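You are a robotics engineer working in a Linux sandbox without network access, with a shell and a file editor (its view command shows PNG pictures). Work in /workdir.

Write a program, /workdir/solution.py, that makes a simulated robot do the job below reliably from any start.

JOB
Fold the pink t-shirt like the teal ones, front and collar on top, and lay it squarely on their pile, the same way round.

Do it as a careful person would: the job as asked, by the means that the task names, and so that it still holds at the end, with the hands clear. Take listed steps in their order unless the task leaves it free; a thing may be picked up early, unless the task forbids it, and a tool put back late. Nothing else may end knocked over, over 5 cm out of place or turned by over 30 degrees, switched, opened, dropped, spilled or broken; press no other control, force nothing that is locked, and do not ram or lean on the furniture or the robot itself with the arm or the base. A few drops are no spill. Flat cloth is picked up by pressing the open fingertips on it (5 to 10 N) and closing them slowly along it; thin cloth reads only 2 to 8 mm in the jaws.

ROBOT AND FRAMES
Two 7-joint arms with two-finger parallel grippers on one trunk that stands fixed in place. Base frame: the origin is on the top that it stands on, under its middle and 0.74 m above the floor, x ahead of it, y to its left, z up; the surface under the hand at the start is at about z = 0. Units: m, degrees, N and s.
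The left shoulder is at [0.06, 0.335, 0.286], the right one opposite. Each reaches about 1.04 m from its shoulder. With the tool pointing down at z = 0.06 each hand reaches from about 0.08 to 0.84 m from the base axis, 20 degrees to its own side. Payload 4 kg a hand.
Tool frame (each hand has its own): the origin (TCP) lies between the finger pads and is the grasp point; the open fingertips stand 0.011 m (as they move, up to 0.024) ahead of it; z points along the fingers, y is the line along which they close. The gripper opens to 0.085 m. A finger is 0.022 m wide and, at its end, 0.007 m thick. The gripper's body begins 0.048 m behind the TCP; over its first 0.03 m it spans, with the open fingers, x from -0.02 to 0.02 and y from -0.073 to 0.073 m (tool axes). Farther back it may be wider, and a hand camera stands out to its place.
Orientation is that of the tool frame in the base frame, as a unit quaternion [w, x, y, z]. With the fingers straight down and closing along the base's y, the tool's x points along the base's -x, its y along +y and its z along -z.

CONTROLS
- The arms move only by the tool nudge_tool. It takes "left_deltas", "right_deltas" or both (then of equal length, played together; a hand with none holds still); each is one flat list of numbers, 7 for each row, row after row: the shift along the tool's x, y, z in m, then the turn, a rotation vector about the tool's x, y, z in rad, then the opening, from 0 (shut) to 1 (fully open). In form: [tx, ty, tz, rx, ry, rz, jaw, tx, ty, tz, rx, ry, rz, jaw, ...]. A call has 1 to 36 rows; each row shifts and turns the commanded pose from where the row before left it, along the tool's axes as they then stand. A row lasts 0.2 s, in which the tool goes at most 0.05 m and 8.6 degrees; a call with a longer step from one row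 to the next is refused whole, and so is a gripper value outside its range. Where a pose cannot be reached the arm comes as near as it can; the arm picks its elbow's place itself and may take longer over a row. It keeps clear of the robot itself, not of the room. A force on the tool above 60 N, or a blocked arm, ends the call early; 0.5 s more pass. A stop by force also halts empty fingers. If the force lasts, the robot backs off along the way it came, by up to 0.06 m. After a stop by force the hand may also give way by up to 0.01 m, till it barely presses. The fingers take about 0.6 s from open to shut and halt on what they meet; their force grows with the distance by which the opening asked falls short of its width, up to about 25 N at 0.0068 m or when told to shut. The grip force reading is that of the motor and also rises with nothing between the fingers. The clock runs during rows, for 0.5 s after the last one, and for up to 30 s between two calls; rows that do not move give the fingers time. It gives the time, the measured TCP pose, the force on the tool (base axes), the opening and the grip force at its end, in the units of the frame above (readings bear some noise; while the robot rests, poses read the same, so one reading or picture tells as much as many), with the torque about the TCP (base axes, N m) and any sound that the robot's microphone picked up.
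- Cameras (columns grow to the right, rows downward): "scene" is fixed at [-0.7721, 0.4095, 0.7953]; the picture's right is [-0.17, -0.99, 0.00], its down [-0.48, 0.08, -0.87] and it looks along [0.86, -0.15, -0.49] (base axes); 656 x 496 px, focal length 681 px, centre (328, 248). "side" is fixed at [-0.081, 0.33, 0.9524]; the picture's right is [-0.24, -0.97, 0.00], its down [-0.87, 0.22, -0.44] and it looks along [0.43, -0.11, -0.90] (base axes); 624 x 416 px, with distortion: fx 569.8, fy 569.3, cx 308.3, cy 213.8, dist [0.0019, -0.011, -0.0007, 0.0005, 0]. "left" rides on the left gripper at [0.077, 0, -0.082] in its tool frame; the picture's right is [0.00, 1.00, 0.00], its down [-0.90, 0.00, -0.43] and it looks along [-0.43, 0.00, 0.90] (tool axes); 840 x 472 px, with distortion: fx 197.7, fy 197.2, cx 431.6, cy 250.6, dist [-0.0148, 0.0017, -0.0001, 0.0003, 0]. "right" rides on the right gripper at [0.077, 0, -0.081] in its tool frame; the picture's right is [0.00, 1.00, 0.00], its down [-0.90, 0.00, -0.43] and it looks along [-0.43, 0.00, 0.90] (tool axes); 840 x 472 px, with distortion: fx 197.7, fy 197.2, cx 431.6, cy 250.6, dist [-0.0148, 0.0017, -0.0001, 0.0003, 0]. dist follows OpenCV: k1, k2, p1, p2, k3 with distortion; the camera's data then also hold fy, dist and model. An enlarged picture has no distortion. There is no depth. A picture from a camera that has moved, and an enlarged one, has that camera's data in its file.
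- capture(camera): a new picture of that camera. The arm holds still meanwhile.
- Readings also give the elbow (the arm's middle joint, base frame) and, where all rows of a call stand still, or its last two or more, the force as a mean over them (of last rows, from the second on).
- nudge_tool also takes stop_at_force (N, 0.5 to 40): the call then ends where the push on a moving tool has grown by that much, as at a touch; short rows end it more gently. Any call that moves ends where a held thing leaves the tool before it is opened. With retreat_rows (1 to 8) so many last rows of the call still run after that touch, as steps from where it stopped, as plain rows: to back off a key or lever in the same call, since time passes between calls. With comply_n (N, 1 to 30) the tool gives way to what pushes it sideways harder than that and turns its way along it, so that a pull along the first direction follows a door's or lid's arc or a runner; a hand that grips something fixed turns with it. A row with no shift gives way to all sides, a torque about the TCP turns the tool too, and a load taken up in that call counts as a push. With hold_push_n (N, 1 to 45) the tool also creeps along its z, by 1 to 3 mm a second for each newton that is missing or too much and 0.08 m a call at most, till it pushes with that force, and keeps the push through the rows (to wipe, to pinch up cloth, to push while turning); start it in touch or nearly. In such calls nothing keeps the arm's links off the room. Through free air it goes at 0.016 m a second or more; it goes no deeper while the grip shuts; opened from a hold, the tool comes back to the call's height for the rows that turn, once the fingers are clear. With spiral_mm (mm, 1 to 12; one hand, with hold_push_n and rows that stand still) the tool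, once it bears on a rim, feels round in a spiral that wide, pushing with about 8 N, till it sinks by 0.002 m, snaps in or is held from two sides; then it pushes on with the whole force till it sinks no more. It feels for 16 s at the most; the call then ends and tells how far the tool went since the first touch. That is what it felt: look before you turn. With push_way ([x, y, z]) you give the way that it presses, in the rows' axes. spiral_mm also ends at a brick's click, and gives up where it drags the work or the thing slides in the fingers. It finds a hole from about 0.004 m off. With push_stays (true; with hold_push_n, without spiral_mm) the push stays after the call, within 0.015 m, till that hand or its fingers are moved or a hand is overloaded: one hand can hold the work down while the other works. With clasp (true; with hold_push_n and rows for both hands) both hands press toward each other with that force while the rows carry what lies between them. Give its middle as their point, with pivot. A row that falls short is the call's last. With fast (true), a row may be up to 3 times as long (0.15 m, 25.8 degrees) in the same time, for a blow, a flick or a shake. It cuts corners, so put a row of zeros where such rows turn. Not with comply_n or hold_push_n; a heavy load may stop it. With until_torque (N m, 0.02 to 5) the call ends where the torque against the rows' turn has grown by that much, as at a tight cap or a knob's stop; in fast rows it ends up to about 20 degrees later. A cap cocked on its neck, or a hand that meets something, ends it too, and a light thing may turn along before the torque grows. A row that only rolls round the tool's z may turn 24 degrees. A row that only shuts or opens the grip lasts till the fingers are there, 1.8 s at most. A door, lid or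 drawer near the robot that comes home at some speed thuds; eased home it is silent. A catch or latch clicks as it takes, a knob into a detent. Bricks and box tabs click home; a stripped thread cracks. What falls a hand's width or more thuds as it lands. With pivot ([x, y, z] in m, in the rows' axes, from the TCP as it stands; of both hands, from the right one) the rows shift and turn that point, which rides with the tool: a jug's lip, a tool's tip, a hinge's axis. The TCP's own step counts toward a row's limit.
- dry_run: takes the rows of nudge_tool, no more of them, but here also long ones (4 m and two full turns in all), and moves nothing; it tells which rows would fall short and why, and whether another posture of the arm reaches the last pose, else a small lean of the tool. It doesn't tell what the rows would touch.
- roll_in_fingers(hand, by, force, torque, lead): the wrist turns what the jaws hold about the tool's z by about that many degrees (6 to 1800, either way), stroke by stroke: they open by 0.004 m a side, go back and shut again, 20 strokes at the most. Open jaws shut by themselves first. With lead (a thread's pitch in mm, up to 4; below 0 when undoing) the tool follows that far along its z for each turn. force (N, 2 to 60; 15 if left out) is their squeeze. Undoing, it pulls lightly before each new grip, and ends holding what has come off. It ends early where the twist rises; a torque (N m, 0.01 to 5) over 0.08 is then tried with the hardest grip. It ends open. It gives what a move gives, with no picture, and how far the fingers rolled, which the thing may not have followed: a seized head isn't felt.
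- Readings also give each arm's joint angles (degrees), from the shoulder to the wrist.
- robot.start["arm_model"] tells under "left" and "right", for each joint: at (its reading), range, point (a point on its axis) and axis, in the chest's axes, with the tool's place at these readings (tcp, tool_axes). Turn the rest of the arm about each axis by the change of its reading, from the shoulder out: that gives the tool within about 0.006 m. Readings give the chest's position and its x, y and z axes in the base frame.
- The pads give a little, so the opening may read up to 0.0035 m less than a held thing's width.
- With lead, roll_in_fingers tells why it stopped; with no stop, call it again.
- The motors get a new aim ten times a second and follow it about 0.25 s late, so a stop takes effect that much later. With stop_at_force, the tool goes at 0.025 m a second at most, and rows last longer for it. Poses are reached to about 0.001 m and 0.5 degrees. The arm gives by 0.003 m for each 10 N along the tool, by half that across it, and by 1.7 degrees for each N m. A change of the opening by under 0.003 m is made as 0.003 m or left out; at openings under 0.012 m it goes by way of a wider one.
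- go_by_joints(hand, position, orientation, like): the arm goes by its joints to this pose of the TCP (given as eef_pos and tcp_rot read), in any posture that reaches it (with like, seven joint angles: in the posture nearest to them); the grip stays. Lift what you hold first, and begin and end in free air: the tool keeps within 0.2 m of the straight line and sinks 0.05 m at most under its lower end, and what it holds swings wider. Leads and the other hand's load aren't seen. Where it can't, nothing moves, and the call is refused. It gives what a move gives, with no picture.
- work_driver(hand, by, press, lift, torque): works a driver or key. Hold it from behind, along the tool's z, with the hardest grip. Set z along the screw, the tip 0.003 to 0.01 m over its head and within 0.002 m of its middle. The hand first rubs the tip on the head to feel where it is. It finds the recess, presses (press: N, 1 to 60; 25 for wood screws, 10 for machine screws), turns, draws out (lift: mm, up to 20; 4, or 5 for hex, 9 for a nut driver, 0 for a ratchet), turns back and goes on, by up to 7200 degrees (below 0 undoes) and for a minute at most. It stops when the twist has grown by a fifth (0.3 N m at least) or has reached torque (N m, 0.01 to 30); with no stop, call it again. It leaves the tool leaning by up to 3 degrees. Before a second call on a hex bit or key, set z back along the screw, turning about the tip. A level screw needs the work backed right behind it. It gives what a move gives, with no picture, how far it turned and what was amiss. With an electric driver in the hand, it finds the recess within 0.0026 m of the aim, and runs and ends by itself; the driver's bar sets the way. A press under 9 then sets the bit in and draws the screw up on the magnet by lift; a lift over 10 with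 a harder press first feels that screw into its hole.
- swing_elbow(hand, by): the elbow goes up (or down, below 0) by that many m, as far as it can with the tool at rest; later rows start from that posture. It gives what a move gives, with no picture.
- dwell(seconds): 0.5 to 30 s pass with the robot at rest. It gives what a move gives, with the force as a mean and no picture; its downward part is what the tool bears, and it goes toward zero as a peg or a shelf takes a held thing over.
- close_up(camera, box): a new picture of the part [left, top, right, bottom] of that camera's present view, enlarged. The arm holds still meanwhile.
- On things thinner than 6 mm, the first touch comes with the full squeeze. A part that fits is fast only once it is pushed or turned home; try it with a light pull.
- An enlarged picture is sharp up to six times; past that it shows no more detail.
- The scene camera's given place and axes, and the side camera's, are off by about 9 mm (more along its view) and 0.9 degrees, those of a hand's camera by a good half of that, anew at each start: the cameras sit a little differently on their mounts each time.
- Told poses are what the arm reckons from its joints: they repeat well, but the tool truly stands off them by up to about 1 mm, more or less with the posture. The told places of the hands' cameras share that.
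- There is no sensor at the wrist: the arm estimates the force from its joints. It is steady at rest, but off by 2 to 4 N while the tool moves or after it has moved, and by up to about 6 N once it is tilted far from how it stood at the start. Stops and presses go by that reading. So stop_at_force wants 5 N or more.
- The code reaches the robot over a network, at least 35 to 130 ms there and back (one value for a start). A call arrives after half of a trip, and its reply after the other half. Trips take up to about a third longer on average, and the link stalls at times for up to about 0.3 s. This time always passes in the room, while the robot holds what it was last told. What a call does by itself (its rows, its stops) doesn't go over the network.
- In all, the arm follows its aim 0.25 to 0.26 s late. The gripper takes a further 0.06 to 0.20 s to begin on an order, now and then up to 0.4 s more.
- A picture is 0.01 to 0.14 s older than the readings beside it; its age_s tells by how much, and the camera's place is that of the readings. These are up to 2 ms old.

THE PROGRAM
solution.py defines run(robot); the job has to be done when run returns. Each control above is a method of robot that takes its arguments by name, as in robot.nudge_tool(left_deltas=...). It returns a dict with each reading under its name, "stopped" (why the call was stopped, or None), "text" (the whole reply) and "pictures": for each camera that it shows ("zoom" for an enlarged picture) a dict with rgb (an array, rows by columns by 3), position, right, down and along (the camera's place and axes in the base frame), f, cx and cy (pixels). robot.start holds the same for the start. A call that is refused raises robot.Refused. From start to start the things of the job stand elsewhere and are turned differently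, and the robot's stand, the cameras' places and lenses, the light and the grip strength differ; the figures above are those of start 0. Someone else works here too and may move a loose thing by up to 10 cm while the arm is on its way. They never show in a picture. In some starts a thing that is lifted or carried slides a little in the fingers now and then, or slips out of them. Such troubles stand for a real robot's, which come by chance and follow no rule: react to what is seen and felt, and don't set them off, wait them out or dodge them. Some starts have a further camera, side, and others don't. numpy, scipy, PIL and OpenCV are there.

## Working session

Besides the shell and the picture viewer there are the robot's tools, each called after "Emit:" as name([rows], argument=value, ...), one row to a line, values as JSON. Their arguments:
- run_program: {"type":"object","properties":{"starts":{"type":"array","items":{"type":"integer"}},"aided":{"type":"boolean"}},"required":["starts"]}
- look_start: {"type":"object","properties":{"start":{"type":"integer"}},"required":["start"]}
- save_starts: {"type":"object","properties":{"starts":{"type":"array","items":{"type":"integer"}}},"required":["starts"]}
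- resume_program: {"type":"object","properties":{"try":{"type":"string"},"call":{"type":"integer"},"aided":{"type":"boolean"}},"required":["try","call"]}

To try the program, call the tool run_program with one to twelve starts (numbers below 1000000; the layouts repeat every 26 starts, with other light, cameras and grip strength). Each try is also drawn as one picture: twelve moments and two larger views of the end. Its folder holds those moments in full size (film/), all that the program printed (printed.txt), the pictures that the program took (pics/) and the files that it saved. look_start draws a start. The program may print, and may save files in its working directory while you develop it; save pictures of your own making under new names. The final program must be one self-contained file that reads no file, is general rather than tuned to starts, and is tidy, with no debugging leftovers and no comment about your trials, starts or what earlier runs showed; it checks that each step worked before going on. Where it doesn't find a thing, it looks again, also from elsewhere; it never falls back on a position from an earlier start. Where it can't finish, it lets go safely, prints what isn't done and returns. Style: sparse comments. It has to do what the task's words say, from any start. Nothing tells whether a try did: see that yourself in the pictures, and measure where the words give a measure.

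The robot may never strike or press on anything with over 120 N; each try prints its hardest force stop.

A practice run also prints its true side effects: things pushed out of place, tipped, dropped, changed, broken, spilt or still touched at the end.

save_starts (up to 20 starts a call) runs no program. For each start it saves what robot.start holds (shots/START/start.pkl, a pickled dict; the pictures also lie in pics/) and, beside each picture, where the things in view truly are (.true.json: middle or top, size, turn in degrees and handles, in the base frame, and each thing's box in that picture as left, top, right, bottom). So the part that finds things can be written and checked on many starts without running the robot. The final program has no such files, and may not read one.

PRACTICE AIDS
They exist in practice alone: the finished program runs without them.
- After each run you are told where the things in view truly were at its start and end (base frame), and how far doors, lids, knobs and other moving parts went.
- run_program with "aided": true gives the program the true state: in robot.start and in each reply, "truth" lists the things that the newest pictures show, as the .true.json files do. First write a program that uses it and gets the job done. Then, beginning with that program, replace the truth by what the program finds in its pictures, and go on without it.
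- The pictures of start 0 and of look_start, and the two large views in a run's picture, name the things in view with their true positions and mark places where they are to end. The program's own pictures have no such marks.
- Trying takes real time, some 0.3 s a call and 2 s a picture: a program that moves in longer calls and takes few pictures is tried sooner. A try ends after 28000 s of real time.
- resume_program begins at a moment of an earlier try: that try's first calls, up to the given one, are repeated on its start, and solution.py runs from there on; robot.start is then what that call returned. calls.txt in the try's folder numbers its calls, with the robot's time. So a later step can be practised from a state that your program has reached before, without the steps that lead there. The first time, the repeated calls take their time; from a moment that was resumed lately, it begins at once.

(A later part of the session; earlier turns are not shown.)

```bash
cd /workdir; for n in 0 2 3 12; do echo == $n; cut -c1-230 runs/014_start$n/log.txt; done
```

```text
== 0
[21|46] pile [0.245, -0.146, 0.453] 0.002979483 1.867 | o [85.3, 85.3] tip [[0.195, -0.018, 0.239], [0.277, -0.183, 0.318]] F [[0, -1, -2], [1, -2, 0]] q3 [-2.0, -2.9] None
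[30|64] state 0.276 0.202 0.0 [0.305, 0.164, 2.909, -0.014, -0.014, 0.004] 0 | o [85.3, 85.3] tip [[0.207, 0.282, 0.239], [0.205, 0.031, 0.24]] F [[1, -1, -2], [0, -2, -1]] q3 [1.2, -2.5] None
[30|66] heap plan 11.666 6.125 0.0 [0.14, 0.3, 2.618] [[0.279, 0.108], [0.122, 0.102]] 0.33 | o [85.3, 85.3] tip [[0.207, 0.282, 0.239], [0.205, 0.031, 0.24]] F [[1, -1, -2], [0, -2, -1]] q3 [1.2, -2.5] None
[46|317] pinched | o [6.4, 6.4] tip [[0.277, 0.109, 0.004], [0.122, 0.105, 0.006]] F [[0, 1, 7], [1, 0, 7]] q3 [-6.0, 2.6] None
[50|420] up True | o [4.8, 4.3] tip [[0.576, 0.162, 0.418], [0.482, -0.009, 0.415]] F [[1, 0, -2], [1, -2, -3]] q3 [11.3, 8.5] None
[54|494] stretched 0.339 | o [4.8, 4.3] tip [[0.61, 0.226, 0.418], [0.447, -0.072, 0.416]] F [[0, 0, -1], [1, 0, -2]] q3 [12.2, 8.4] None
[59|631] laid True | o [4.8, 4.3] tip [[0.225, 0.447, 0.012], [0.054, 0.152, 0.012]] F [[0, 0, -1], [2, -1, 2]] q3 [16.1, -1.1] None
[65|708] state 0.607 0.582 0.0 [0.163, 0.292, 0.652, 0.095, -0.043, -0.047] 0 | o [84.8, 85.3] tip [[0.289, 0.355, 0.458], [0.212, 0.101, 0.458]] F [[-1, 0, -3], [1, -1, 0]] q3 [6.9, 0.8] None
[65|710] side plan 12.182 6.744 0.0 [0.28, 0.32, 1.833] [[0.369, 0.25], [0.091, 0.086]] 0.287 | o [84.8, 85.3] tip [[0.289, 0.355, 0.458], [0.212, 0.101, 0.458]] F [[-1, 0, -3], [1, -1, 0]] q3 [6.9, 0.8] None
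[74|791] pinched | o [3.6, 3.2] tip [[0.368, 0.249, 0.006], [0.09, 0.087, 0.005]] F [[-1, -1, 6], [3, 0, 8]] q3 [3.6, 1.4] None
[79|854] up True | o [3.6, 3.2] tip [[0.542, -0.098, 0.44], [0.266, -0.171, 0.441]] F [[0, 0, 1], [0, 0, -2]] q3 [-2.8, 19.8] None
[81|876] stretched 0.322 | o [3.6, 3.2] tip [[0.559, -0.094, 0.441], [0.248, -0.177, 0.441]] F [[0, 0, 0], [1, -1, -1]] q3 [-2.7, 17.6] None
[87|953] laid True | o [3.6, 3.2] tip [[0.437, 0.361, 0.011], [0.125, 0.279, 0.014]] F [[0, -1, 0], [1, -1, 1]] q3 [2.2, -3.1] None
[93|994] state 1.121 0.932 0.0 [0.321, 0.163, 6.249, 0.035, -0.011, -0.006] 500 | o [84.8, 85.3] tip [[0.238, 0.276, 0.459], [0.239, 0.025, 0.458]] F [[0, 0, 0], [2, -1, 0]] q3 [-1.1, -4.4] None
[93|996] shoulders plan 19.958 14.911 0.034 [0.4, 0.34, 1.047] [[0.474, 0.274], [0.472, 0.036]] 0.25 | o [84.8, 85.3] tip [[0.238, 0.276, 0.459], [0.239, 0.025, 0.458]] F [[0, 0, 0], [2, -1, 0]] q3 [-1.1, -4.4] None
[111|1124] pinched | o [2.8, 8.0] tip [[0.475, 0.274, 0.006], [0.473, 0.036, 0.004]] F [[-2, 0, 6], [-1, -1, 7]] q3 [-5.4, 2.2] None
[115|1199] up True | o [2.8, 3.6] tip [[0.091, 0.041, 0.383], [0.296, -0.079, 0.38]] F [[0, -2, -2], [2, 0, -2]] q3 [-33.4, -9.4] None
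[116|1218] stretched 0.257 | o [2.8, 3.6] tip [[0.082, 0.046, 0.382], [0.304, -0.084, 0.38]] F [[1, -1, -1], [-3, 0, -2]] q3 [-33.7, -8.7] None
[121|1297] laid True | o [2.8, 3.6] tip [[0.285, 0.404, 0.011], [0.512, 0.276, 0.012]] F [[1, -2, 0], [-3, -1, -2]] q3 [7.9, -8.5] None
[131|1335] state 1.387 0.981 0.0 [0.325, 0.212, 1.079, 0.039, -0.007, -0.006] 500 | o [85.3, 85.3] tip [[0.284, 0.363, 0.459], [0.284, 0.111, 0.459]] F [[0, 0, -1], [1, -1, -1]] q3 [1.8, -2.1] None
[131|1338] half plan 9.116 5.449 0.0 [0.28, 0.04, 3.927] [[0.455, 0.149], [0.197, 0.281]] 0.292 | o [85.3, 85.3] tip [[0.284, 0.363, 0.459], [0.284, 0.111, 0.459]] F [[0, 0, -1], [1, -1, -1]] q3 [1.8, -2.1] None
[150|1432] pinched | o [4.1, 8.0] tip [[0.193, 0.283, 0.009], [0.454, 0.152, 0.006]] F [[0, -1, 8], [-1, -2, 8]] q3 [-0.1, -0.2] None
[153|1464] up True | o [3.6, 3.6] tip [[0.398, 0.362, 0.236], [0.602, 0.156, 0.234]] F [[-1, 0, -2], [0, -1, -3]] q3 [5.9, 7.8] None
[154|1473] stretched 0.299 | o [3.6, 3.6] tip [[0.395, 0.365, 0.236], [0.605, 0.153, 0.233]] F [[0, -2, -2], [0, 1, -2]] q3 [6.0, 7.7] None
[158|1520] laid True | o [4.1, 3.6] tip [[0.174, 0.147, 0.012], [0.387, -0.066, 0.012]] F [[1, 0, 0], [4, 1, 0]] q3 [-6.0, 5.9] None
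[165|1549] halved True [0.28, 0.02, 7.066] {1: np.float64(0.20647643281798955), -1: np.float64(0.21190751455212503)} 0.055 | o [85.3, 85.3] tip [[0.283, 0.227, 0.399], [0.282, -0.028, 0.398]] F [[0, -1, 0], [0, -2, -2]] q3 [-0.1, 
[171|1558] pile [0.247, -0.145, 0.452] 0.0015140302 4.497 | o [85.3, 85.3] tip [[0.186, -0.02, 0.238], [0.266, -0.185, 0.318]] F [[0, 0, 0], [2, -1, 0]] q3 [-3.1, 3.1] None
[171|1559] pile plan 4.683 0.057 0.387 [0.278, -0.211, -1.119] [[0.484, 0.096], [0.355, -0.032]] 0.182 | o [85.3, 85.3] tip [[0.186, -0.02, 0.238], [0.266, -0.185, 0.318]] F [[0, 0, 0], [2, -1, 0]] q3 [-3.1, 3.1] None
[184|1639] pinched | o [3.6, 4.3] tip [[0.48, 0.092, 0.007], [0.353, -0.034, 0.007]] F [[-2, 1, 7], [2, -1, 7]] q3 [-0.4, 2.3] None
[187|1702] up True | o [3.6, 4.1] tip [[0.351, -0.152, 0.381], [0.186, -0.232, 0.383]] F [[0, 1, -2], [3, 0, -2]] q3 [-10.7, 6.9] None
[188|1713] stretched 0.188 | o [3.6, 4.1] tip [[0.354, -0.151, 0.381], [0.184, -0.233, 0.383]] F [[-1, 0, 0], [4, 0, -3]] q3 [-10.7, 6.6] None
[194|1797] laid True | o [3.6, 4.1] tip [[0.363, -0.168, 0.062], [0.192, -0.253, 0.062]] F [[-3, -1, -2], [2, 2, 0]] q3 [-11.0, 1.6] None
[202|1848] final [-0.074, -0.119] [0.094, 0.111] | o [84.8, 85.3] tip [[0.187, -0.104, 0.318], [0.27, -0.27, 0.318]] F [[0, 0, -1], [1, -2, 0]] q3 [-1.2, 0.9] None
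== 2
[24|61] pile [0.282, 0.344, 3.059] 0.0046152654 1.279 | o [85.3, 85.3] tip [[0.234, 0.377, 0.318], [0.316, 0.211, 0.239]] F [[-1, 0, -1], [0, 2, -1]] q3 [0.8, -1.3] None
[26|72] pile [0.281, 0.344, 3.059] 0.0039557754 1.432 | o [85.3, 85.3] tip [[0.222, 0.384, 0.399], [0.303, 0.219, 0.319]] F [[-1, 1, -1], [0, 0, -1]] q3 [-0.3, -1.6] None
[30|86] pile [0.285, 0.347, 3.059] 0.0042259796 1.453 | o [85.3, 85.3] tip [[0.301, 0.474, 0.458], [0.222, 0.218, 0.457]] F [[-1, 0, -1], [1, 1, -1]] q3 [4.8, 3.2] None
[45|124] pile [0.283, 0.343, 3.063] 0.0029031672 2.007 | o [85.3, 85.3] tip [[0.223, 0.377, 0.319], [0.308, 0.21, 0.318]] F [[1, 1, 0], [1, 0, -1]] q3 [1.1, -0.9] None
[52|140] state 0.288 0.199 0.0 [0.163, -0.07, 0.017, -0.021, -0.019, 0.004] 0 | o [85.3, 85.3] tip [[0.307, 0.095, 0.239], [0.224, -0.071, 0.237]] F [[0, 0, 0], [1, -1, -1]] q3 [-23.6, 10.0] None
[52|142] heap plan 8.465 2.809 0.0 [0.18, -0.3, 4.189] [[0.284, 0.062], [0.358, -0.103]] 0.33 | o [85.3, 85.3] tip [[0.307, 0.095, 0.239], [0.224, -0.071, 0.237]] F [[0, 0, 0], [1, -1, -1]] q3 [-23.6, 10.0] None
[71|389] pinched | o [4.4, 4.0] tip [[0.284, 0.061, 0.005], [0.359, -0.104, 0.007]] F [[-1, 0, 7], [-1, 0, 7]] q3 [-1.5, 1.3] None
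[74|460] up True | o [3.6, 3.6] tip [[0.359, 0.207, 0.419], [0.529, 0.111, 0.417]] F [[0, 0, 0], [1, -2, 0]] q3 [9.8, -3.5] None
[79|538] stretched 0.342 | o [3.6, 3.6] tip [[0.296, 0.243, 0.417], [0.593, 0.074, 0.417]] F [[1, 0, -1], [0, 0, -1]] q3 [10.2, -3.9] None
[85|672] laid True | o [3.6, 3.6] tip [[0.03, -0.214, 0.012], [0.329, -0.384, 0.01]] F [[0, 0, 1], [1, 1, 1]] q3 [-9.9, 7.0] None
[91|749] state 0.885 0.619 0.001 [0.234, -0.23, 4.087, 0.01, -0.011, -0.007] 291 | o [84.8, 85.3] tip [[0.195, -0.046, 0.46], [0.272, -0.302, 0.458]] F [[0, 0, 0], [0, -1, 0]] q3 [-11.6, 3.5] None
[91|751] hem plan 9.823 4.817 0.122 [0.38, 0.16, 1.309] [[0.228, 0.003], [0.462, -0.163]] 0.288 | o [84.8, 85.3] tip [[0.195, -0.046, 0.46], [0.272, -0.302, 0.458]] F [[0, 0, 0], [0, -1, 0]] q3 [-11.6, 3.5] None
[105|917] pinched | o [3.6, 6.3] tip [[0.228, 0.001, 0.006], [0.464, -0.163, 0.004]] F [[-1, 0, 8], [0, 0, 6]] q3 [-4.2, 3.3] None
[110|972] up True | o [3.2, 3.6] tip [[0.116, -0.275, 0.416], [0.394, -0.35, 0.417]] F [[0, 1, -1], [0, 0, 0]] q3 [-9.7, 12.3] None
[111|980] stretched 0.298 | o [3.2, 3.6] tip [[0.111, -0.274, 0.415], [0.399, -0.351, 0.416]] F [[1, 0, -1], [0, 0, 0]] q3 [-9.8, 12.7] None
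[116|1054] laid True | o [3.2, 3.6] tip [[0.235, 0.199, 0.013], [0.522, 0.123, 0.014]] F [[1, 1, 0], [0, 1, 1]] q3 [3.9, 1.6] None
[122|1085] state 1.128 0.957 0.0 [0.323, -0.016, 4.432, 0.024, -0.001, -0.032] 485 | o [85.3, 85.3] tip [[0.275, 0.103, 0.457], [0.352, -0.15, 0.459]] F [[0, 1, 0], [0, 0, -1]] q3 [-1.6, -4.6] None
[122|1088] half plan 8.089 5.904 0.007 [0.28, 0.18, 1.833] [[0.186, 0.024], [0.464, -0.052]] 0.292 | o [85.3, 85.3] tip [[0.275, 0.103, 0.457], [0.352, -0.15, 0.459]] F [[0, 1, 0], [0, 0, -1]] q3 [-1.6, -4.6] None
[133|1169] pinched | o [4.0, 3.6] tip [[0.187, 0.023, 0.004], [0.465, -0.051, 0.004]] F [[1, 2, 8], [0, -3, 8]] q3 [-1.3, 2.3] None
[136|1272] up True | o [3.6, 3.6] tip [[0.232, -0.195, 0.237], [0.51, -0.121, 0.235]] F [[-1, 2, 0], [0, 2, -1]] q3 [1.9, -3.4] None
[137|1306] stretched 0.299 | o [3.6, 3.6] tip [[0.227, -0.196, 0.237], [0.515, -0.119, 0.235]] F [[1, 0, 0], [1, 0, 0]] q3 [1.9, -3.3] None
[142|1463] laid True | o [3.6, 3.6] tip [[0.136, 0.141, 0.012], [0.424, 0.219, 0.014]] F [[1, 0, -1], [0, 0, 0]] q3 [2.3, -2.3] None
[149|1502] halved True [0.275, 0.19, 4.983] {1: np.float64(0.2165358928310718), -1: np.float64(0.21781515133459162)} 0.052 | o [85.3, 85.3] tip [[0.242, 0.138, 0.398], [0.324, -0.026, 0.46]] F [[-1, 2, 0], [2, 0, -1]] q3 [1.1, -9.
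[157|1518] pile [0.284, 0.346, 3.061] 0.0039092926 1.502 | o [85.3, 85.3] tip [[0.383, 0.383, 0.318], [0.3, 0.217, 0.238]] F [[-1, 1, 0], [1, 0, -1]] q3 [4.2, -2.4] None
[157|1518] pile plan 8.718 1.699 0.023 [0.278, 0.273, 4.631] [[0.365, 0.203], [0.417, 0.016]] 0.194 | o [85.3, 85.3] tip [[0.383, 0.383, 0.318], [0.3, 0.217, 0.238]] F [[-1, 1, 0], [1, 0, -1]] q3 [4.2, -2.4] None
[170|1639] pinched | o [7.6, 3.2] tip [[0.366, 0.203, 0.006], [0.418, 0.017, 0.005]] F [[0, 2, 7], [0, 1, 6]] q3 [-4.3, 3.6] None
[176|1717] up True | o [2.7, 2.7] tip [[0.377, 0.285, 0.381], [0.185, 0.301, 0.381]] F [[1, 0, -2], [0, 2, -1]] q3 [-14.7, 14.4] None
[176|1729] stretched 0.199 | o [2.7, 2.7] tip [[0.381, 0.284, 0.381], [0.182, 0.301, 0.38]] F [[0, 0, -1], [0, 2, -1]] q3 [-14.8, 14.4] None
[182|1827] laid True | o [2.7, 2.7] tip [[0.378, 0.265, 0.062], [0.179, 0.28, 0.063]] F [[0, 2, 1], [0, 1, -1]] q3 [-10.9, 4.4] None
[188|1881] final [-0.085, -0.11] [0.105, 0.114] | o [85.3, 85.3] tip [[0.225, 0.385, 0.318], [0.307, 0.22, 0.318]] F [[2, 0, 0], [0, 1, -1]] q3 [0.4, 4.8] None
== 3
[21|53] pile [0.277, 0.094, 3.093] 0.0025297299 2.048 | o [85.3, 85.3] tip [[0.3, 0.135, 0.318], [0.218, -0.03, 0.239]] F [[-1, 1, 0], [0, 0, 2]] q3 [-5.8, -15.9] None
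[27|71] state 0.3 0.2 0.0 [0.095, -0.258, 5.896, -0.015, -0.018, 0.004] 0 | o [85.3, 85.3] tip [[0.149, -0.152, 0.24], [0.231, -0.317, 0.318]] F [[-2, 0, -2], [-2, -1, 1]] q3 [-2.5, 0.5] None
[27|73] heap plan 18.258 10.275 0.66 [0.28, -0.48, 4.451] [[0.137, -0.205], [0.284, -0.222]] 0.33 | o [85.3, 85.3] tip [[0.149, -0.152, 0.24], [0.231, -0.317, 0.318]] F [[-2, 0, -2], [-2, -1, 1]] q3 [-2.5, 0.5] None
[45|374] pinched | o [6.4, 6.9] tip [[0.139, -0.208, 0.005], [0.281, -0.222, 0.01]] F [[0, 0, 6], [0, -1, 7]] q3 [1.5, -3.0] None
[49|455] up True | o [4.8, 4.8] tip [[0.31, 0.019, 0.418], [0.501, -0.033, 0.419]] F [[-2, 2, -1], [-2, -1, 0]] q3 [-12.3, -5.5] None
[54|543] stretched 0.339 | o [4.8, 4.8] tip [[0.241, 0.036, 0.417], [0.569, -0.051, 0.419]] F [[0, 0, 0], [-2, -2, 0]] q3 [-14.2, -4.3] None
[59|679] laid True | o [4.8, 4.8] tip [[0.133, -0.37, 0.063], [0.464, -0.461, 0.06]] F [[-1, 2, -3], [-3, -1, 2]] q3 [-25.2, 1.9] None
[66|733] state 0.656 0.495 0.0 [0.283, -0.454, 2.64, 0.099, -0.026, -0.024] 0 | o [84.8, 84.8] tip [[0.262, -0.117, 0.459], [0.259, -0.376, 0.458]] F [[-1, -1, 0], [0, -1, 1]] q3 [-11.6, 0.5] None
[66|735] side plan 22.679 17.849 0.041 [0.14, -0.32, 3.665] [[0.268, -0.226], [0.488, -0.426]] 0.287 | o [84.8, 84.8] tip [[0.262, -0.117, 0.459], [0.259, -0.376, 0.458]] F [[-1, -1, 0], [0, -1, 1]] q3 [-11.6, 0.5] None
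[82|918] pinched | o [7.1, 5.6] tip [[0.268, -0.228, 0.006], [0.488, -0.427, 0.008]] F [[-2, 3, 8], [-1, -1, 8]] q3 [0.2, 3.9] None
[86|970] up True | o [3.6, 2.8] tip [[0.478, 0.042, 0.437], [0.622, -0.209, 0.44]] F [[0, 0, 0], [-2, -2, 1]] q3 [-1.4, 7.0] None
[88|984] stretched 0.323 | o [3.6, 2.8] tip [[0.469, 0.057, 0.437], [0.63, -0.223, 0.44]] F [[0, -1, -2], [-2, 0, 0]] q3 [-1.4, 7.0] None
[93|1068] laid True | o [3.6, 2.8] tip [[0.059, -0.18, 0.012], [0.219, -0.459, 0.013]] F [[-1, 3, 0], [-1, 0, 4]] q3 [-12.3, 13.9] None
[100|1119] state 0.511 0.619 0.0 [0.275, -0.279, 1.589, -0.118, -0.034, -0.018] 173 | o [85.3, 85.3] tip [[0.242, -0.135, 0.457], [0.32, -0.393, 0.458]] F [[-1, 1, 0], [-1, 0, 1]] q3 [-10.7, 0.2] None
[100|1121] heap plan 16.962 10.275 0.199 [0.28, -0.48, 4.451] [[0.312, -0.096], [0.299, -0.407]] 0.33 | o [85.3, 85.3] tip [[0.242, -0.135, 0.457], [0.32, -0.393, 0.458]] F [[-1, 1, 0], [-1, 0, 1]] q3 [-10.7, 0.2] None
[122|1302] pinched | o [5.2, 2.4] tip [[0.313, -0.096, 0.005], [0.299, -0.405, 0.006]] F [[-1, 0, 8], [0, -1, 7]] q3 [-1.3, -6.0] None
[127|1368] up True | o [4.3, 2.4] tip [[0.258, 0.033, 0.417], [0.559, -0.049, 0.419]] F [[-1, 0, -1], [-2, -4, 0]] q3 [6.8, -23.8] None
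[129|1388] stretched 0.34 | o [4.3, 2.4] tip [[0.245, 0.036, 0.417], [0.573, -0.052, 0.418]] F [[1, 0, -1], [-2, -1, 1]] q3 [6.0, -23.5] None
[138|1479] laid True | o [4.3, 2.4] tip [[0.115, -0.435, 0.013], [0.445, -0.525, 0.012]] F [[-2, 1, 1], [-1, 0, 1]] q3 [-66.0, -12.4] None
[155|1618] state 0.55 0.579 0.0 [0.298, -0.34, 2.976, -0.004, -0.01, -0.021] 321 | o [85.3, 84.8] tip [[0.332, -0.045, 0.459], [0.331, -0.398, 0.459]] F [[-1, -1, -2], [-2, 1, 1]] q3 [-6.8, 4.7] None
[155|1621] heap plan 17.466 10.275 0.602 [0.28, -0.48, 4.451] [[0.127, -0.255], [0.442, -0.256]] 0.33 | o [85.3, 84.8] tip [[0.332, -0.045, 0.459], [0.331, -0.398, 0.459]] F [[-1, -1, -2], [-2, 1, 1]] q3 [-6.8, 4.7] None
[174|1832] pinched | o [4.8, 4.3] tip [[0.119, -0.257, 0.008], [0.441, -0.255, 0.006]] F [[0, 2, 9], [-2, 0, 8]] q3 [0.7, 0.2] None
[179|1884] up True | o [3.2, 4.1] tip [[0.256, 0.033, 0.416], [0.557, -0.049, 0.42]] F [[-2, 0, 0], [-3, -4, 0]] q3 [7.7, -2.3] None
[180|1898] stretched 0.341 | o [3.2, 4.1] tip [[0.242, 0.036, 0.415], [0.571, -0.053, 0.419]] F [[0, 1, -2], [-1, -2, 0]] q3 [6.8, -2.1] None
[186|1960] laid True | o [3.2, 4.1] tip [[0.118, -0.436, 0.014], [0.445, -0.523, 0.012]] F [[-4, 1, -1], [-1, 0, 2]] q3 [-10.2, 4.6] None
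[193|1988] state 0.874 0.876 0.0 [0.343, -0.325, 2.579, -0.076, 0.014, -0.032] 0 | o [85.3, 85.3] tip [[0.263, -0.118, 0.458], [0.259, -0.378, 0.458]] F [[-1, 0, -1], [0, -2, 1]] q3 [7.8, 1.4] None
[193|1990] shoulders plan 36.858 27.388 0.647 [0.36, -0.4, 4.974] [[0.142, -0.356], [0.286, -0.158]] 0.25 | o [85.3, 85.3] tip [[0.263, -0.118, 0.458], [0.259, -0.378, 0.458]] F [[-1, 0, -1], [0, -2, 1]] q3 [7.8, 1.4] None
[212|2087] pinched | o [6.0, 3.2] tip [[0.286, -0.162, 0.007], [0.138, -0.359, 0.01]] F [[1, 0, 7], [-1, 1, 8]] q3 [6.6, 1.6] None
[216|2124] up True | o [3.6, 2.8] tip [[0.371, 0.034, 0.38], [0.136, -0.033, 0.384]] F [[-1, 1, -1], [-1, -2, 1]] q3 [13.7, -28.6] None
[217|2132] stretched 0.26 | o [3.6, 2.8] tip [[0.379, 0.035, 0.38], [0.129, -0.035, 0.383]] F [[-3, 1, -1], [-1, -1, 2]] q3 [13.9, -28.8] None
[222|2168] laid True | o [3.6, 3.2] tip [[0.483, -0.367, 0.014], [0.233, -0.436, 0.014]] F [[-2, 1, 1], [0, 0, 3]] q3 [-3.5, 12.3] None
[229|2190] state 1.071 0.906 0.0 [0.324, -0.254, 4.955, -0.003, -0.027, -0.083] 445 | o [85.3, 85.3] tip [[0.271, -0.158, 0.458], [0.35, -0.416, 0.458]] F [[0, 1, 0], [-2, -1, 1]] q3 [-8.7, 14.3] None
[229|2194] half plan 10.941 7.198 0.0 [0.48, -0.34, 0.0] [[0.189, -0.292], [0.461, -0.226]] 0.292 | o [85.3, 85.3] tip [[0.271, -0.158, 0.458], [0.35, -0.416, 0.458]] F [[0, 1, 0], [-2, -1, 1]] q3 [-8.7, 14.3] None
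[246|2245] pinched | o [7.1, 6.0] tip [[0.187, -0.296, 0.008], [0.462, -0.225, 0.005]] F [[-1, 2, 8], [0, 0, 7]] q3 [-2.9, 3.3] None
[250|2279] up True | o [3.6, 3.2] tip [[0.129, -0.198, 0.234], [0.129, -0.479, 0.24]] F [[-1, 2, -2], [1, 1, -1]] q3 [-27.3, 29.5] None
[251|2289] stretched 0.3 | o [3.6, 3.2] tip [[0.129, -0.189, 0.234], [0.129, -0.488, 0.24]] F [[-1, -2, -1], [0, 2, 0]] q3 [-27.6, 31.2] None
[256|2335] laid True | o [3.2, 3.2] tip [[0.48, -0.19, 0.013], [0.48, -0.489, 0.013]] F [[-2, 0, 0], [-3, 1, 1]] q3 [-17.9, 24.1] None
[266|2379] halved True [0.5, -0.345, 3.141] {1: np.float64(0.21630993541651172), -1: np.float64(0.21847985290148808)} 0.06 | o [85.3, 85.3] tip [[0.336, -0.214, 0.398], [0.496, -0.381, 0.397]] F [[-1, 0, 0], [0, -2, 2]] q3 [-1.3, 
[273|2397] pile [0.281, 0.097, 3.103] 0.001291654 6.699 | o [85.3, 85.3] tip [[0.376, 0.22, 0.319], [0.218, 0.056, 0.316]] F [[-1, 0, 0], [-1, 0, 0]] q3 [9.8, -2.1] None
[273|2397] pile plan 7.621 2.436 0.142 [0.285, 0.169, 1.532] [[0.296, -0.255], [0.492, -0.255]] 0.192 | o [85.3, 85.3] tip [[0.376, 0.22, 0.319], [0.218, 0.056, 0.316]] F [[-1, 0, 0], [-1, 0, 0]] q3 [9.8, -2.1] None
[287|2457] pinched | o [3.6, 2.8] tip [[0.297, -0.258, 0.004], [0.488, -0.255, 0.007]] F [[-1, 1, 6], [-1, 0, 8]] q3 [0.7, 5.1] None
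[291|2500] up True | o [3.2, 2.8] tip [[0.189, 0.154, 0.38], [0.381, 0.146, 0.382]] F [[-2, 0, 0], [0, -1, 2]] q3 [-1.0, -2.9] None
[292|2508] stretched 0.198 | o [3.2, 2.8] tip [[0.187, 0.154, 0.381], [0.385, 0.146, 0.382]] F [[-2, 0, -1], [-1, -1, 2]] q3 [-1.2, -2.7] None
[297|2568] laid True | o [3.2, 2.4] tip [[0.185, 0.175, 0.062], [0.384, 0.167, 0.063]] F [[-1, 0, 2], [-2, 0, 4]] q3 [3.3, 0.9] None
[306|2616] final [-0.074, -0.172] [0.092, 0.13] | o [85.3, 85.3] tip [[0.295, 0.135, 0.318], [0.226, -0.03, 0.315]] F [[-2, 1, 0], [-1, 0, 1]] q3 [5.2, -7.6] None
== 12
[23|47] pile [0.259, -0.304, 6.254] 0.0032782545 1.664 | o [85.1, 85.1] tip [[0.284, -0.176, 0.239], [0.203, -0.342, 0.318]] F [[-1, 0, 1], [0, 1, 0]] q3 [-2.3, 0.8] None
[31|64] state 0.276 0.202 0.0 [0.291, 0.108, 3.101, -0.011, -0.013, 0.005] 0 | o [85.1, 85.1] tip [[0.193, 0.207, 0.238], [0.194, -0.045, 0.239]] F [[-1, 0, 1], [-1, 0, 0]] q3 [1.1, -7.2] None
[31|67] heap plan 8.934 2.275 0.298 [0.18, 0.3, 2.094] [[0.276, 0.051], [0.124, 0.011]] 0.33 | o [85.1, 85.1] tip [[0.193, 0.207, 0.238], [0.194, -0.045, 0.239]] F [[-1, 0, 1], [-1, 0, 0]] q3 [1.1, -7.2] None
[44|254] pinched | o [3.6, 4.3] tip [[0.274, 0.051, 0.006], [0.124, 0.013, 0.006]] F [[-2, 2, 7], [0, 1, 7]] q3 [-5.5, -5.8] None
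[48|322] up True | o [3.2, 4.3] tip [[0.531, -0.108, 0.418], [0.359, -0.208, 0.418]] F [[-2, -1, 1], [0, 2, -2]] q3 [0.6, 14.2] None
[52|419] stretched 0.339 | o [3.2, 4.3] tip [[0.591, -0.073, 0.418], [0.298, -0.243, 0.418]] F [[-3, -1, 2], [1, 2, 0]] q3 [0.4, 12.5] None
[57|542] laid True | o [2.9, 4.0] tip [[0.328, 0.384, 0.012], [0.034, 0.217, 0.013]] F [[-1, 0, 2], [0, -1, 1]] q3 [5.2, -7.3] None
[63|608] state 0.575 0.499 0.0 [0.177, 0.312, 0.363, 0.142, -0.002, -0.012] 73 | o [85.1, 85.1] tip [[0.275, 0.302, 0.458], [0.198, 0.043, 0.457]] F [[-3, 2, 1], [-1, 1, -1]] q3 [-4.4, -9.1] None
[63|610] side plan 10.856 3.574 0.266 [0.26, 0.3, 1.833] [[0.354, 0.143], [0.042, 0.149]] 0.287 | o [85.1, 85.1] tip [[0.275, 0.302, 0.458], [0.198, 0.043, 0.457]] F [[-3, 2, 1], [-1, 1, -1]] q3 [-4.4, -9.1] None
[73|711] pinched | o [2.3, 1.6] tip [[0.355, 0.143, 0.006], [0.041, 0.152, 0.007]] F [[-1, 0, 8], [1, 1, 7]] q3 [-8.9, -3.6] None
[78|801] up True | o [2.0, 1.6] tip [[0.542, -0.196, 0.44], [0.263, -0.271, 0.443]] F [[-1, -2, -1], [-1, 2, 0]] q3 [-8.8, 15.0] None
[79|814] stretched 0.322 | o [2.0, 1.6] tip [[0.558, -0.191, 0.44], [0.247, -0.275, 0.442]] F [[-2, -1, 0], [1, 2, -1]] q3 [-8.9, 12.5] None
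[85|874] laid True | o [2.0, 1.6] tip [[0.415, 0.341, 0.013], [0.102, 0.257, 0.013]] F [[-2, -1, 2], [0, 1, 0]] q3 [-4.7, -5.2] None
[93|922] state 0.608 0.525 0.0 [0.369, 0.204, 0.499, 0.093, 0.024, -0.005] 0 | o [85.1, 85.1] tip [[0.217, 0.257, 0.458], [0.218, 0.006, 0.459]] F [[-1, 0, -1], [1, -1, 0]] q3 [0.6, -4.5] None
[93|924] heap plan 7.599 2.275 0.0 [0.18, 0.3, 2.094] [[0.482, 0.17], [0.26, -0.005]] 0.33 | o [85.1, 85.1] tip [[0.217, 0.257, 0.458], [0.218, 0.006, 0.459]] F [[-1, 0, -1], [1, -1, 0]] q3 [0.6, -4.5] None
[112|1073] pinched | o [2.9, 4.0] tip [[0.483, 0.17, 0.004], [0.259, -0.004, 0.005]] F [[-2, 1, 8], [0, 0, 7]] q3 [0.1, 0.9] None
[116|1122] up True | o [2.9, 3.6] tip [[0.567, -0.087, 0.418], [0.32, -0.23, 0.42]] F [[-2, -1, 0], [1, 2, -1]] q3 [-7.1, 15.9] None
[117|1143] stretched 0.336 | o [2.9, 3.6] tip [[0.589, -0.074, 0.419], [0.297, -0.241, 0.419]] F [[-6, -2, 1], [4, 2, 0]] q3 [-7.2, 17.4] None
[123|1218] laid True | o [2.9, 3.6] tip [[0.325, 0.385, 0.011], [0.034, 0.216, 0.014]] F [[-4, -2, 2], [4, 4, -1]] q3 [-1.6, -5.5] None
[130|1260] state 1.067 0.861 0.0 [0.295, 0.203, 1.665, 0.044, -0.103, -0.052] 0 | o [84.8, 85.1] tip [[0.275, 0.302, 0.458], [0.198, 0.046, 0.458]] F [[0, 1, 1], [0, 0, 0]] q3 [-0.2, -5.4] None
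[130|1263] hem plan 7.68 2.603 0.115 [0.16, 0.28, 2.356] [[0.43, 0.041], [0.19, 0.011]] 0.288 | o [84.8, 85.1] tip [[0.275, 0.302, 0.458], [0.198, 0.046, 0.458]] F [[0, 1, 1], [0, 0, 0]] q3 [-0.2, -5.4] None
[145|1372] pinched | o [5.6, 6.5] tip [[0.432, 0.041, 0.005], [0.19, 0.013, 0.006]] F [[-2, 3, 7], [1, 1, 7]] q3 [-4.8, 1.5] None
[149|1409] up True | o [3.2, 3.2] tip [[0.591, 0.02, 0.415], [0.423, -0.153, 0.415]] F [[-1, 1, 2], [0, 1, 0]] q3 [5.3, 16.9] None
[151|1426] taut | o [3.2, 3.2] tip [[0.604, 0.032, 0.415], [0.408, -0.167, 0.416]] F [[-4, -3, 0], [3, 4, 0]] q3 [5.3, 16.7] stopped in row 8 (right hand): the force on the tool changed by as much as was asked; the commanded pose 
[152|1431] stretched 0.271 | o [3.2, 3.2] tip [[0.6, 0.03, 0.414], [0.411, -0.164, 0.416]] F [[-4, 0, -1], [1, 1, -1]] q3 [5.2, 16.6] None
[157|1485] laid True | o [3.2, 3.2] tip [[0.257, 0.376, 0.011], [0.064, 0.185, 0.013]] F [[-3, 0, 2], [2, 3, 2]] q3 [8.8, -2.7] None
[162|1511] state 1.244 0.903 0.0 [0.283, 0.156, 5.513, -0.012, -0.092, -0.068] 469 | o [84.8, 85.1] tip [[0.313, 0.278, 0.458], [0.235, 0.022, 0.458]] F [[-2, 0, 0], [1, 1, -1]] q3 [-0.7, -3.8] None
[162|1514] half plan 6.832 4.032 0.113 [0.2, 0.14, 2.618] [[0.208, 0.058], [0.382, 0.236]] 0.292 | o [84.8, 85.1] tip [[0.313, 0.278, 0.458], [0.235, 0.022, 0.458]] F [[-2, 0, 0], [1, 1, -1]] q3 [-0.7, -3.8] None
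[172|1567] pinched | o [3.2, 4.0] tip [[0.383, 0.235, 0.006], [0.209, 0.059, 0.007]] F [[0, 0, 7], [0, 2, 5]] q3 [2.1, -1.3] None
[176|1630] up True | o [3.2, 4.0] tip [[0.565, 0.073, 0.237], [0.441, -0.143, 0.237]] F [[2, 0, -1], [-2, 1, 0]] q3 [6.0, 2.0] None
[178|1687] taut | o [3.2, 4.0] tip [[0.576, 0.092, 0.238], [0.43, -0.162, 0.238]] F [[-4, -4, 0], [1, 4, -1]] q3 [5.9, 2.2] stopped in row 7 (left hand): the force on the tool changed by as much as was asked; the commanded pose no
[179|1705] stretched 0.283 | o [3.2, 4.0] tip [[0.573, 0.088, 0.238], [0.433, -0.158, 0.238]] F [[-1, -1, 0], [2, 2, -1]] q3 [6.0, 2.1] None
[182|1772] laid True | o [3.2, 4.0] tip [[0.271, 0.263, 0.012], [0.128, 0.019, 0.014]] F [[-2, 0, 2], [1, 1, 2]] q3 [7.4, -6.5] None
[188|1809] halved True [0.185, 0.149, 5.744] {1: np.float64(0.2261532099571442), -1: np.float64(0.22224529545687594)} 0.044 | o [85.1, 85.1] tip [[0.213, 0.138, 0.398], [0.296, -0.028, 0.458]] F [[0, 0, 0], [0, 0, -2]] q3 [-6.1, 1
[196|1825] pile [0.262, -0.306, 6.25] 0.0022263345 2.829 | o [85.1, 85.1] tip [[0.282, -0.178, 0.319], [0.199, -0.343, 0.32]] F [[0, -1, 0], [0, 0, 0]] q3 [-1.1, 0.4] None
[196|1826] pile plan 7.043 1.161 0.014 [0.261, -0.378, 4.679] [[0.326, -0.04], [0.153, 0.064]] 0.202 | o [85.1, 85.1] tip [[0.282, -0.178, 0.319], [0.199, -0.343, 0.32]] F [[0, -1, 0], [0, 0, 0]] q3 [-1.1, 0.4] None
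[210|1915] pinched | o [5.9, 2.3] tip [[0.148, 0.066, 0.008], [0.322, -0.036, 0.005]] F [[-2, 0, 8], [0, -1, 7]] q3 [-1.3, -2.5] None
[215|1953] up True | o [3.2, 2.3] tip [[0.163, -0.344, 0.382], [0.363, -0.35, 0.383]] F [[0, -2, 0], [0, -1, -1]] q3 [4.4, 15.8] None
[216|1964] stretched 0.208 | o [3.2, 2.3] tip [[0.159, -0.344, 0.381], [0.367, -0.351, 0.384]] F [[0, -2, 0], [0, -1, -2]] q3 [4.4, 16.1] None
[222|2015] laid True | o [3.2, 2.3] tip [[0.157, -0.376, 0.062], [0.365, -0.382, 0.061]] F [[0, 0, 0], [-1, 1, -1]] q3 [-2.3, 11.3] None
[228|2042] final [-0.114, -0.137] [0.112, 0.119] | o [85.1, 85.1] tip [[0.285, -0.179, 0.318], [0.203, -0.345, 0.318]] F [[-2, 0, 0], [-1, 0, 0]] q3 [-4.0, 5.3] None
```

```bash
cd /workdir; for n in 1 4 5 7 9 10 11 16; do echo == $n; grep -E "plan|halved|final|again|missed|blocked|state|taut" runs/014_start$n/log.txt | cut -d'|' -f1,2 | cut -c1-230; done; cat tmp/lib.py; cat tmp/v1.py; cat tmp/fin.py
```

```text
== 1
[28|80] state 0.288 0.203 0.0 [0.109, -0.108, 0.725, 0.007, -0.028, 0.003] 0 
[28|82] heap plan 10.86 4.869 0.214 [0.16, -0.28, 4.189] [[0.186, 0.063], [0.295, -0.081]] 0.33 
[60|548] state 0.883 0.602 0.0 [0.218, -0.21, 4.088, 0.006, -0.005, -0.001] 179 
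[60|550] hem plan 26.012 18.562 0.05 [0.36, -0.24, 4.974] [[0.21, 0.025], [0.448, -0.145]] 0.288 
[92|943] state 0.933 0.956 0.0 [0.318, -0.052, 1.783, 0.046, -0.019, -0.003] 498 
[92|946] half plan 9.796 7.45 0.099 [0.2, -0.28, 4.189] [[0.454, -0.036], [0.182, -0.1]] 0.292 
[128|1377] halved True [0.21, -0.307, 7.338] {1: np.float64(0.2100637388474378), -1: np.float64(0.2086892234886016)} 0.059 
[138|1396] pile plan 11.397 1.308 1.018 [0.293, 0.365, 1.572] [[0.388, -0.176], [0.296, -0.338]] 0.186 
[181|1966] final [-0.102, -0.106] [0.092, 0.118] 
== 4
[32|79] state 0.288 0.2 0.0 [0.176, -0.054, -0.016, -0.02, -0.018, 0.004] 0 
[32|82] heap plan 8.171 2.583 0.0 [0.18, -0.3, 4.189] [[0.301, 0.073], [0.371, -0.092]] 0.33 
[72|739] state 0.877 0.62 0.001 [0.242, -0.229, 4.044, 0.001, 0.003, -0.007] 339 
[72|741] hem plan 8.602 3.547 0.126 [0.38, 0.16, 1.309] [[0.242, 0.007], [0.472, -0.173]] 0.288 
[102|1115] state 1.133 0.973 0.0 [0.329, -0.023, 4.439, 0.035, 0.01, -0.012] 499 
[102|1118] half plan 8.13 4.235 0.033 [0.46, -0.08, 6.021] [[0.19, 0.02], [0.474, -0.054]] 0.292 
[137|1640] halved True [0.473, -0.078, 9.148] {1: np.float64(0.21233921857306215), -1: np.float64(0.20881465857090636)} 0.058 
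[142|1650] pile plan 7.431 0.411 0.265 [0.359, 0.424, 1.128] [[0.308, 0.062], [0.49, 0.011]] 0.188 
[179|2024] final [-0.103, -0.11] [0.094, 0.111] 
== 5
[31|81] state 0.288 0.196 0.0 [0.145, -0.171, 0.143, -0.02, -0.021, 0.004] 0 
[31|84] heap plan 8.358 2.614 0.0 [0.18, -0.3, 4.189] [[0.251, -0.027], [0.343, -0.179]] 0.33 
[69|790] state 0.825 0.632 0.001 [0.232, -0.237, 4.106, 0.02, -0.016, 0.0] 290 
[69|792] hem plan 10.738 3.177 0.134 [0.38, -0.22, 4.974] [[0.226, -0.007], [0.458, -0.165]] 0.288 
[103|1140] state 1.148 0.968 0.0 [0.337, -0.03, 1.795, 0.023, -0.014, -0.007] 443 
[103|1144] half plan 7.346 4.505 0.023 [0.46, -0.08, 6.021] [[0.476, 0.002], [0.198, -0.064]] 0.292 
[132|1450] halved True [0.472, -0.084, 9.155] {1: np.float64(0.2147251908954062), -1: np.float64(0.21295761903414925)} 0.05 
[140|1468] pile plan 9.44 1.529 0.101 [0.274, 0.256, 4.682] [[0.44, -0.169], [0.258, -0.119]] 0.189 
[185|1837] final [-0.084, -0.112] [0.097, 0.116] 
== 7
[30|79] state 0.288 0.206 0.0 [0.088, -0.029, 6.159, -0.02, -0.016, 0.004] 0 
[30|83] heap plan 8.763 2.588 0.008 [0.18, -0.3, 4.189] [[0.221, 0.085], [0.277, -0.089]] 0.33 
[70|715] state 0.931 0.627 0.0 [0.244, -0.234, 4.09, 0.013, -0.002, -0.012] 342 
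[70|717] hem plan 9.574 2.661 0.908 [0.38, 0.2, 1.309] [[0.23, -0.001], [0.472, -0.169]] 0.288 
[110|1070] state 1.058 0.977 0.0 [0.325, 0.015, 4.441, 0.03, 0.021, -0.001] 470 
[110|1073] half plan 6.519 3.738 0.021 [0.46, 0.06, 0.262] [[0.188, 0.066], [0.472, -0.008]] 0.292 
[140|1354] halved True [0.478, 0.072, 3.396] {1: np.float64(0.21290007684365886), -1: np.float64(0.20781927675888515)} 0.06 
[146|1367] pile plan 7.639 1.238 0.649 [0.294, 0.332, 4.826] [[0.492, -0.017], [0.314, -0.064]] 0.184 
[181|1694] final [-0.091, -0.121] [0.085, 0.129] 
== 9
[28|60] state 0.305 0.212 0.0 [0.2, -0.319, -0.072, -0.014, -0.018, 0.004] 0 
[28|62] heap plan 15.153 10.563 0.0 [0.12, -0.28, 3.403] [[0.326, -0.198], [0.392, -0.371]] 0.33 
[65|668] state 0.898 0.607 0.0 [0.209, -0.261, 3.285, 0.015, -0.011, -0.018] 244 
[65|669] hem plan 30.193 22.388 0.02 [0.4, -0.42, 4.974] [[0.37, -0.093], [0.416, -0.381]] 0.288 
[95|951] state 1.088 0.955 0.0 [0.355, -0.232, 1.816, 0.013, 0.017, 0.008] 500 
[95|954] half plan 9.511 6.266 0.017 [0.26, -0.34, 4.189] [[0.498, -0.196], [0.212, -0.27]] 0.292 
[133|1249] halved True [0.248, -0.346, 7.307] {1: np.float64(0.2140660381329373), -1: np.float64(0.21380867679036958)} 0.055 
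[139|1262] pile plan 6.117 0.112 0.344 [0.269, 0.152, 1.167] [[0.43, -0.221], [0.331, -0.383]] 0.19 
[181|1832] final [-0.093, -0.116] [0.095, 0.109] 
== 10
[30|61] state 0.293 0.211 0.0 [0.162, -0.268, 5.882, -0.015, -0.011, 0.004] 0 
[30|63] heap plan 12.791 8.118 0.0 [0.14, -0.3, 3.665] [[0.324, -0.194], [0.326, -0.379]] 0.33 
[69|680] state 0.878 0.608 0.001 [0.226, -0.269, 3.484, 0.05, -0.033, -0.008] 177 
[69|682] hem plan 24.181 18.027 0.053 [0.4, -0.34, 4.974] [[0.355, -0.084], [0.455, -0.344]] 0.288 
[100|1015] state 1.138 0.937 0.0 [0.357, -0.158, 1.773, 0.04, -0.007, -0.007] 494 
[100|1019] half plan 10.477 7.508 0.182 [0.22, -0.28, 3.927] [[0.5, -0.13], [0.22, -0.194]] 0.292 
[131|1317] halved True [0.205, -0.292, 7.064] {1: np.float64(0.20789880805977384), -1: np.float64(0.21116631987577844)} 0.059 
[140|1333] pile plan 15.383 1.561 1.846 [0.211, 0.059, 4.766] [[0.158, -0.212], [0.294, -0.078]] 0.187 
[175|1689] final [-0.088, -0.107] [0.114, 0.129] 
== 11
[27|60] state 0.305 0.212 0.0 [0.104, 0.115, 5.057, -0.019, -0.018, 0.004] 0 
[27|62] heap plan 21.508 14.033 1.405 [0.12, 0.28, 2.094] [[0.263, 0.058], [0.133, -0.082]] 0.33 
[62|611] state 0.919 0.642 0.0 [0.147, 0.202, 2.034, 0.037, -0.001, -0.004] 219 
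[62|613] hem plan 45.186 37.593 0.581 [0.22, -0.16, 4.451] [[0.354, 0.105], [0.098, -0.033]] 0.288 
[95|974] state 1.203 0.952 0.0 [0.274, 0.019, 1.292, 0.015, 0.017, 0.007] 478 
[95|977] half plan 8.915 4.624 0.37 [0.14, -0.02, 3.665] [[0.416, -0.024], [0.128, 0.056]] 0.292 
[128|1284] halved True [0.127, -0.024, 6.795] {1: np.float64(0.20861972142127783), -1: np.float64(0.20788004420412276)} 0.059 
[137|1302] pile plan 5.708 0.014 0.212 [0.369, 0.288, 3.491] [[0.097, 0.062], [0.257, 0.152]] 0.184 
[170|1739] final [-0.09, -0.106] [0.102, 0.118] 
== 16
[29|60] state 0.288 0.204 0.0 [0.133, -0.174, 0.091, -0.021, -0.018, 0.004] 0 
[29|62] heap plan 13.774 8.954 0.0 [0.14, -0.3, 3.665] [[0.23, -0.035], [0.329, -0.194]] 0.33 
[66|612] state 0.897 0.629 0.0 [0.216, -0.269, 3.619, -0.002, 0.001, -0.007] 197 
[66|614] hem plan 27.08 20.708 0.133 [0.4, -0.36, 4.974] [[0.317, -0.058], [0.449, -0.314]] 0.288 
[101|1074] state 0.992 0.97 0.0 [0.35, -0.167, 1.823, 0.004, 0.014, -0.003] 506 
[101|1077] half plan 7.79 4.864 0.033 [0.28, -0.3, 4.451] [[0.496, -0.136], [0.21, -0.21]] 0.292 
[135|1411] halved True [0.279, -0.31, 7.601] {1: np.float64(0.21678095923640284), -1: np.float64(0.2099744209944003)} 0.054 
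[144|1425] pile plan 6.95 1.368 0.08 [0.29, 0.219, 1.585] [[0.418, -0.134], [0.369, -0.321]] 0.193 
[187|1936] final [-0.087, -0.107] [0.087, 0.111] 
import pickle,time,glob,json,sys,os
exec(''.join(open(f).read() for f in sorted(glob.glob('/workdir/src/[a-d]_*.py'))))
def pic(f):
    p=json.load(open(f[:-3]+'json')); p['rgb']=cv2.imread(f)[...,::-1].copy(); return p
FIX=np.vstack([POST]+[[[0.06,y,z,0.052] for z in np.arange(0.03,0.35,0.04)] for y in (0.335,-0.335)])
def looks(run,s):
    out=[]
    for f in sorted(glob.glob(f'/workdir/runs/{run}_start{s}/v*_left.jpg')):
        tag=f.split('_')[-2]
        if tag[0]!='L' and tag!='first': continue
        n=int(os.path.basename(f)[1:3]); g=glob.glob(f'/workdir/runs/{run}_start{s}/v{n+1:02d}_*_right.jpg')[0]
        a,b=pic(f),pic(g); out.append((tag.lstrip('L'),[View(a,'left',FIX),View(b,'right',FIX)],b))
    return out
def show(im):  # map -> picture with x up, y to the left
    return np.ascontiguousarray(np.swapaxes(im,0,1)[::-1,::-1])
def colour(v,g,z=0.003):
    u,w=v.pixels(np.dstack([g.xy,g.xy[...,0]*0+z])); return cv2.remap(v.rgb[...,::-1],u,w,cv2.INTER_LINEAR)
def sheet(ims,cols,f='/workdir/tmp/m.jpg'):
    ims=list(ims)+[ims[0]*0]*(-len(ims)%cols); cv2.imwrite(f,np.vstack([np.hstack(ims[i:i+cols]) for i in range(0,len(ims),cols)]))
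def load(f):
    d=pickle.load(open(f,'rb')); V=[]
    for v in d['views']:
        rgb=cv2.imdecode(v['jpg'],1)[...,::-1].copy(); k=v['k']; A=v['told'][1]
        x=View(dict(rgb=rgb,position=v['told'][0],right=A[:,0],down=A[:,1],along=A[:,2],f=k[0,0],fy=k[1,1],cx=k[0,2],cy=k[1,2],dist=v['lens']),v['hand'])
        x.clear=np.unpackbits(v['clear'])[:x.clear.size].reshape(x.clear.shape); x.correct(v['error']); V.append(x)
    d['V']=V; d['tag']=os.path.basename(f)[:-4]; return d
def label(im,text):
    for k,l in enumerate(text.split('|')): cv2.putText(im,l,(2,12+13*k),0,.42,(0,0,0),3); cv2.putText(im,l,(2,12+13*k),0,.42,(0,255,255))
    return im
exec(open('/workdir/tmp/lib.py').read())
ims=[]
for a in sys.argv[2:]:
    r,s,k=a.split(':'); f=glob.glob(f'/workdir/runs/{r}_start{s}/k{int(k):02d}_*.pkl')[0]
    d=load(f); c=Cloth(d['V'],d['spot'],d['edges']); g=Grid(c.centre,0.25 if '_start.' not in f else 0.14,0.001 if '_start.' not in f else 0.00056)
    v=max(d['V'],key=lambda v:v.above(c.grid.xy,0.004)[3][c.mask].mean()*v.k[0,0]/dist(v.eye,at(c.centre,0)))
    im=colour(v,g,0.004)[:501,:501].copy(); px=lambda p:tuple(int(x) for x in (p-g.corner)/g.step)
    for p,n,st in zip(c.rim,c.normals,c.stitched):
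        if st>0.025: cv2.circle(im,px(p+0.004*n),1,(0,255,0),-1)
    if '_start.' in f:
        for t in c.tips(): cv2.circle(im,px(t[0]),4,(255,255,0),1)
    ims.append(label(show(im),a))
sheet(ims,int(sys.argv[1]))
# fin.py RUN starts : half state and final state, big
exec(open('/workdir/tmp/lib.py').read())
ims=[]
for s in sys.argv[2:]:
    fs=sorted(glob.glob(f'/workdir/runs/{sys.argv[1]}_start{s}/k*_pile.pkl'))
    if not fs: continue
    d=load(fs[-1]); l=np.dstack(np.meshgrid(np.linspace(-0.16,0.16,400),np.linspace(0.16,-0.16,400))); xy=place(l,d['pile'])
    v=min(d['V'],key=lambda v:dist(v.eye[:2],d['pile'][:2])); u,w=v.pixels(np.dstack([xy,xy[...,0]*0+0.06])); im=cv2.remap(v.rgb[...,::-1].copy(),u,w,1)
    cv2.polylines(im,[np.int32((FOLDED*[1,-1]+0.16)*1250)],True,(0,255,255)); ims.append(label(im,s))
sheet(ims,4)
```

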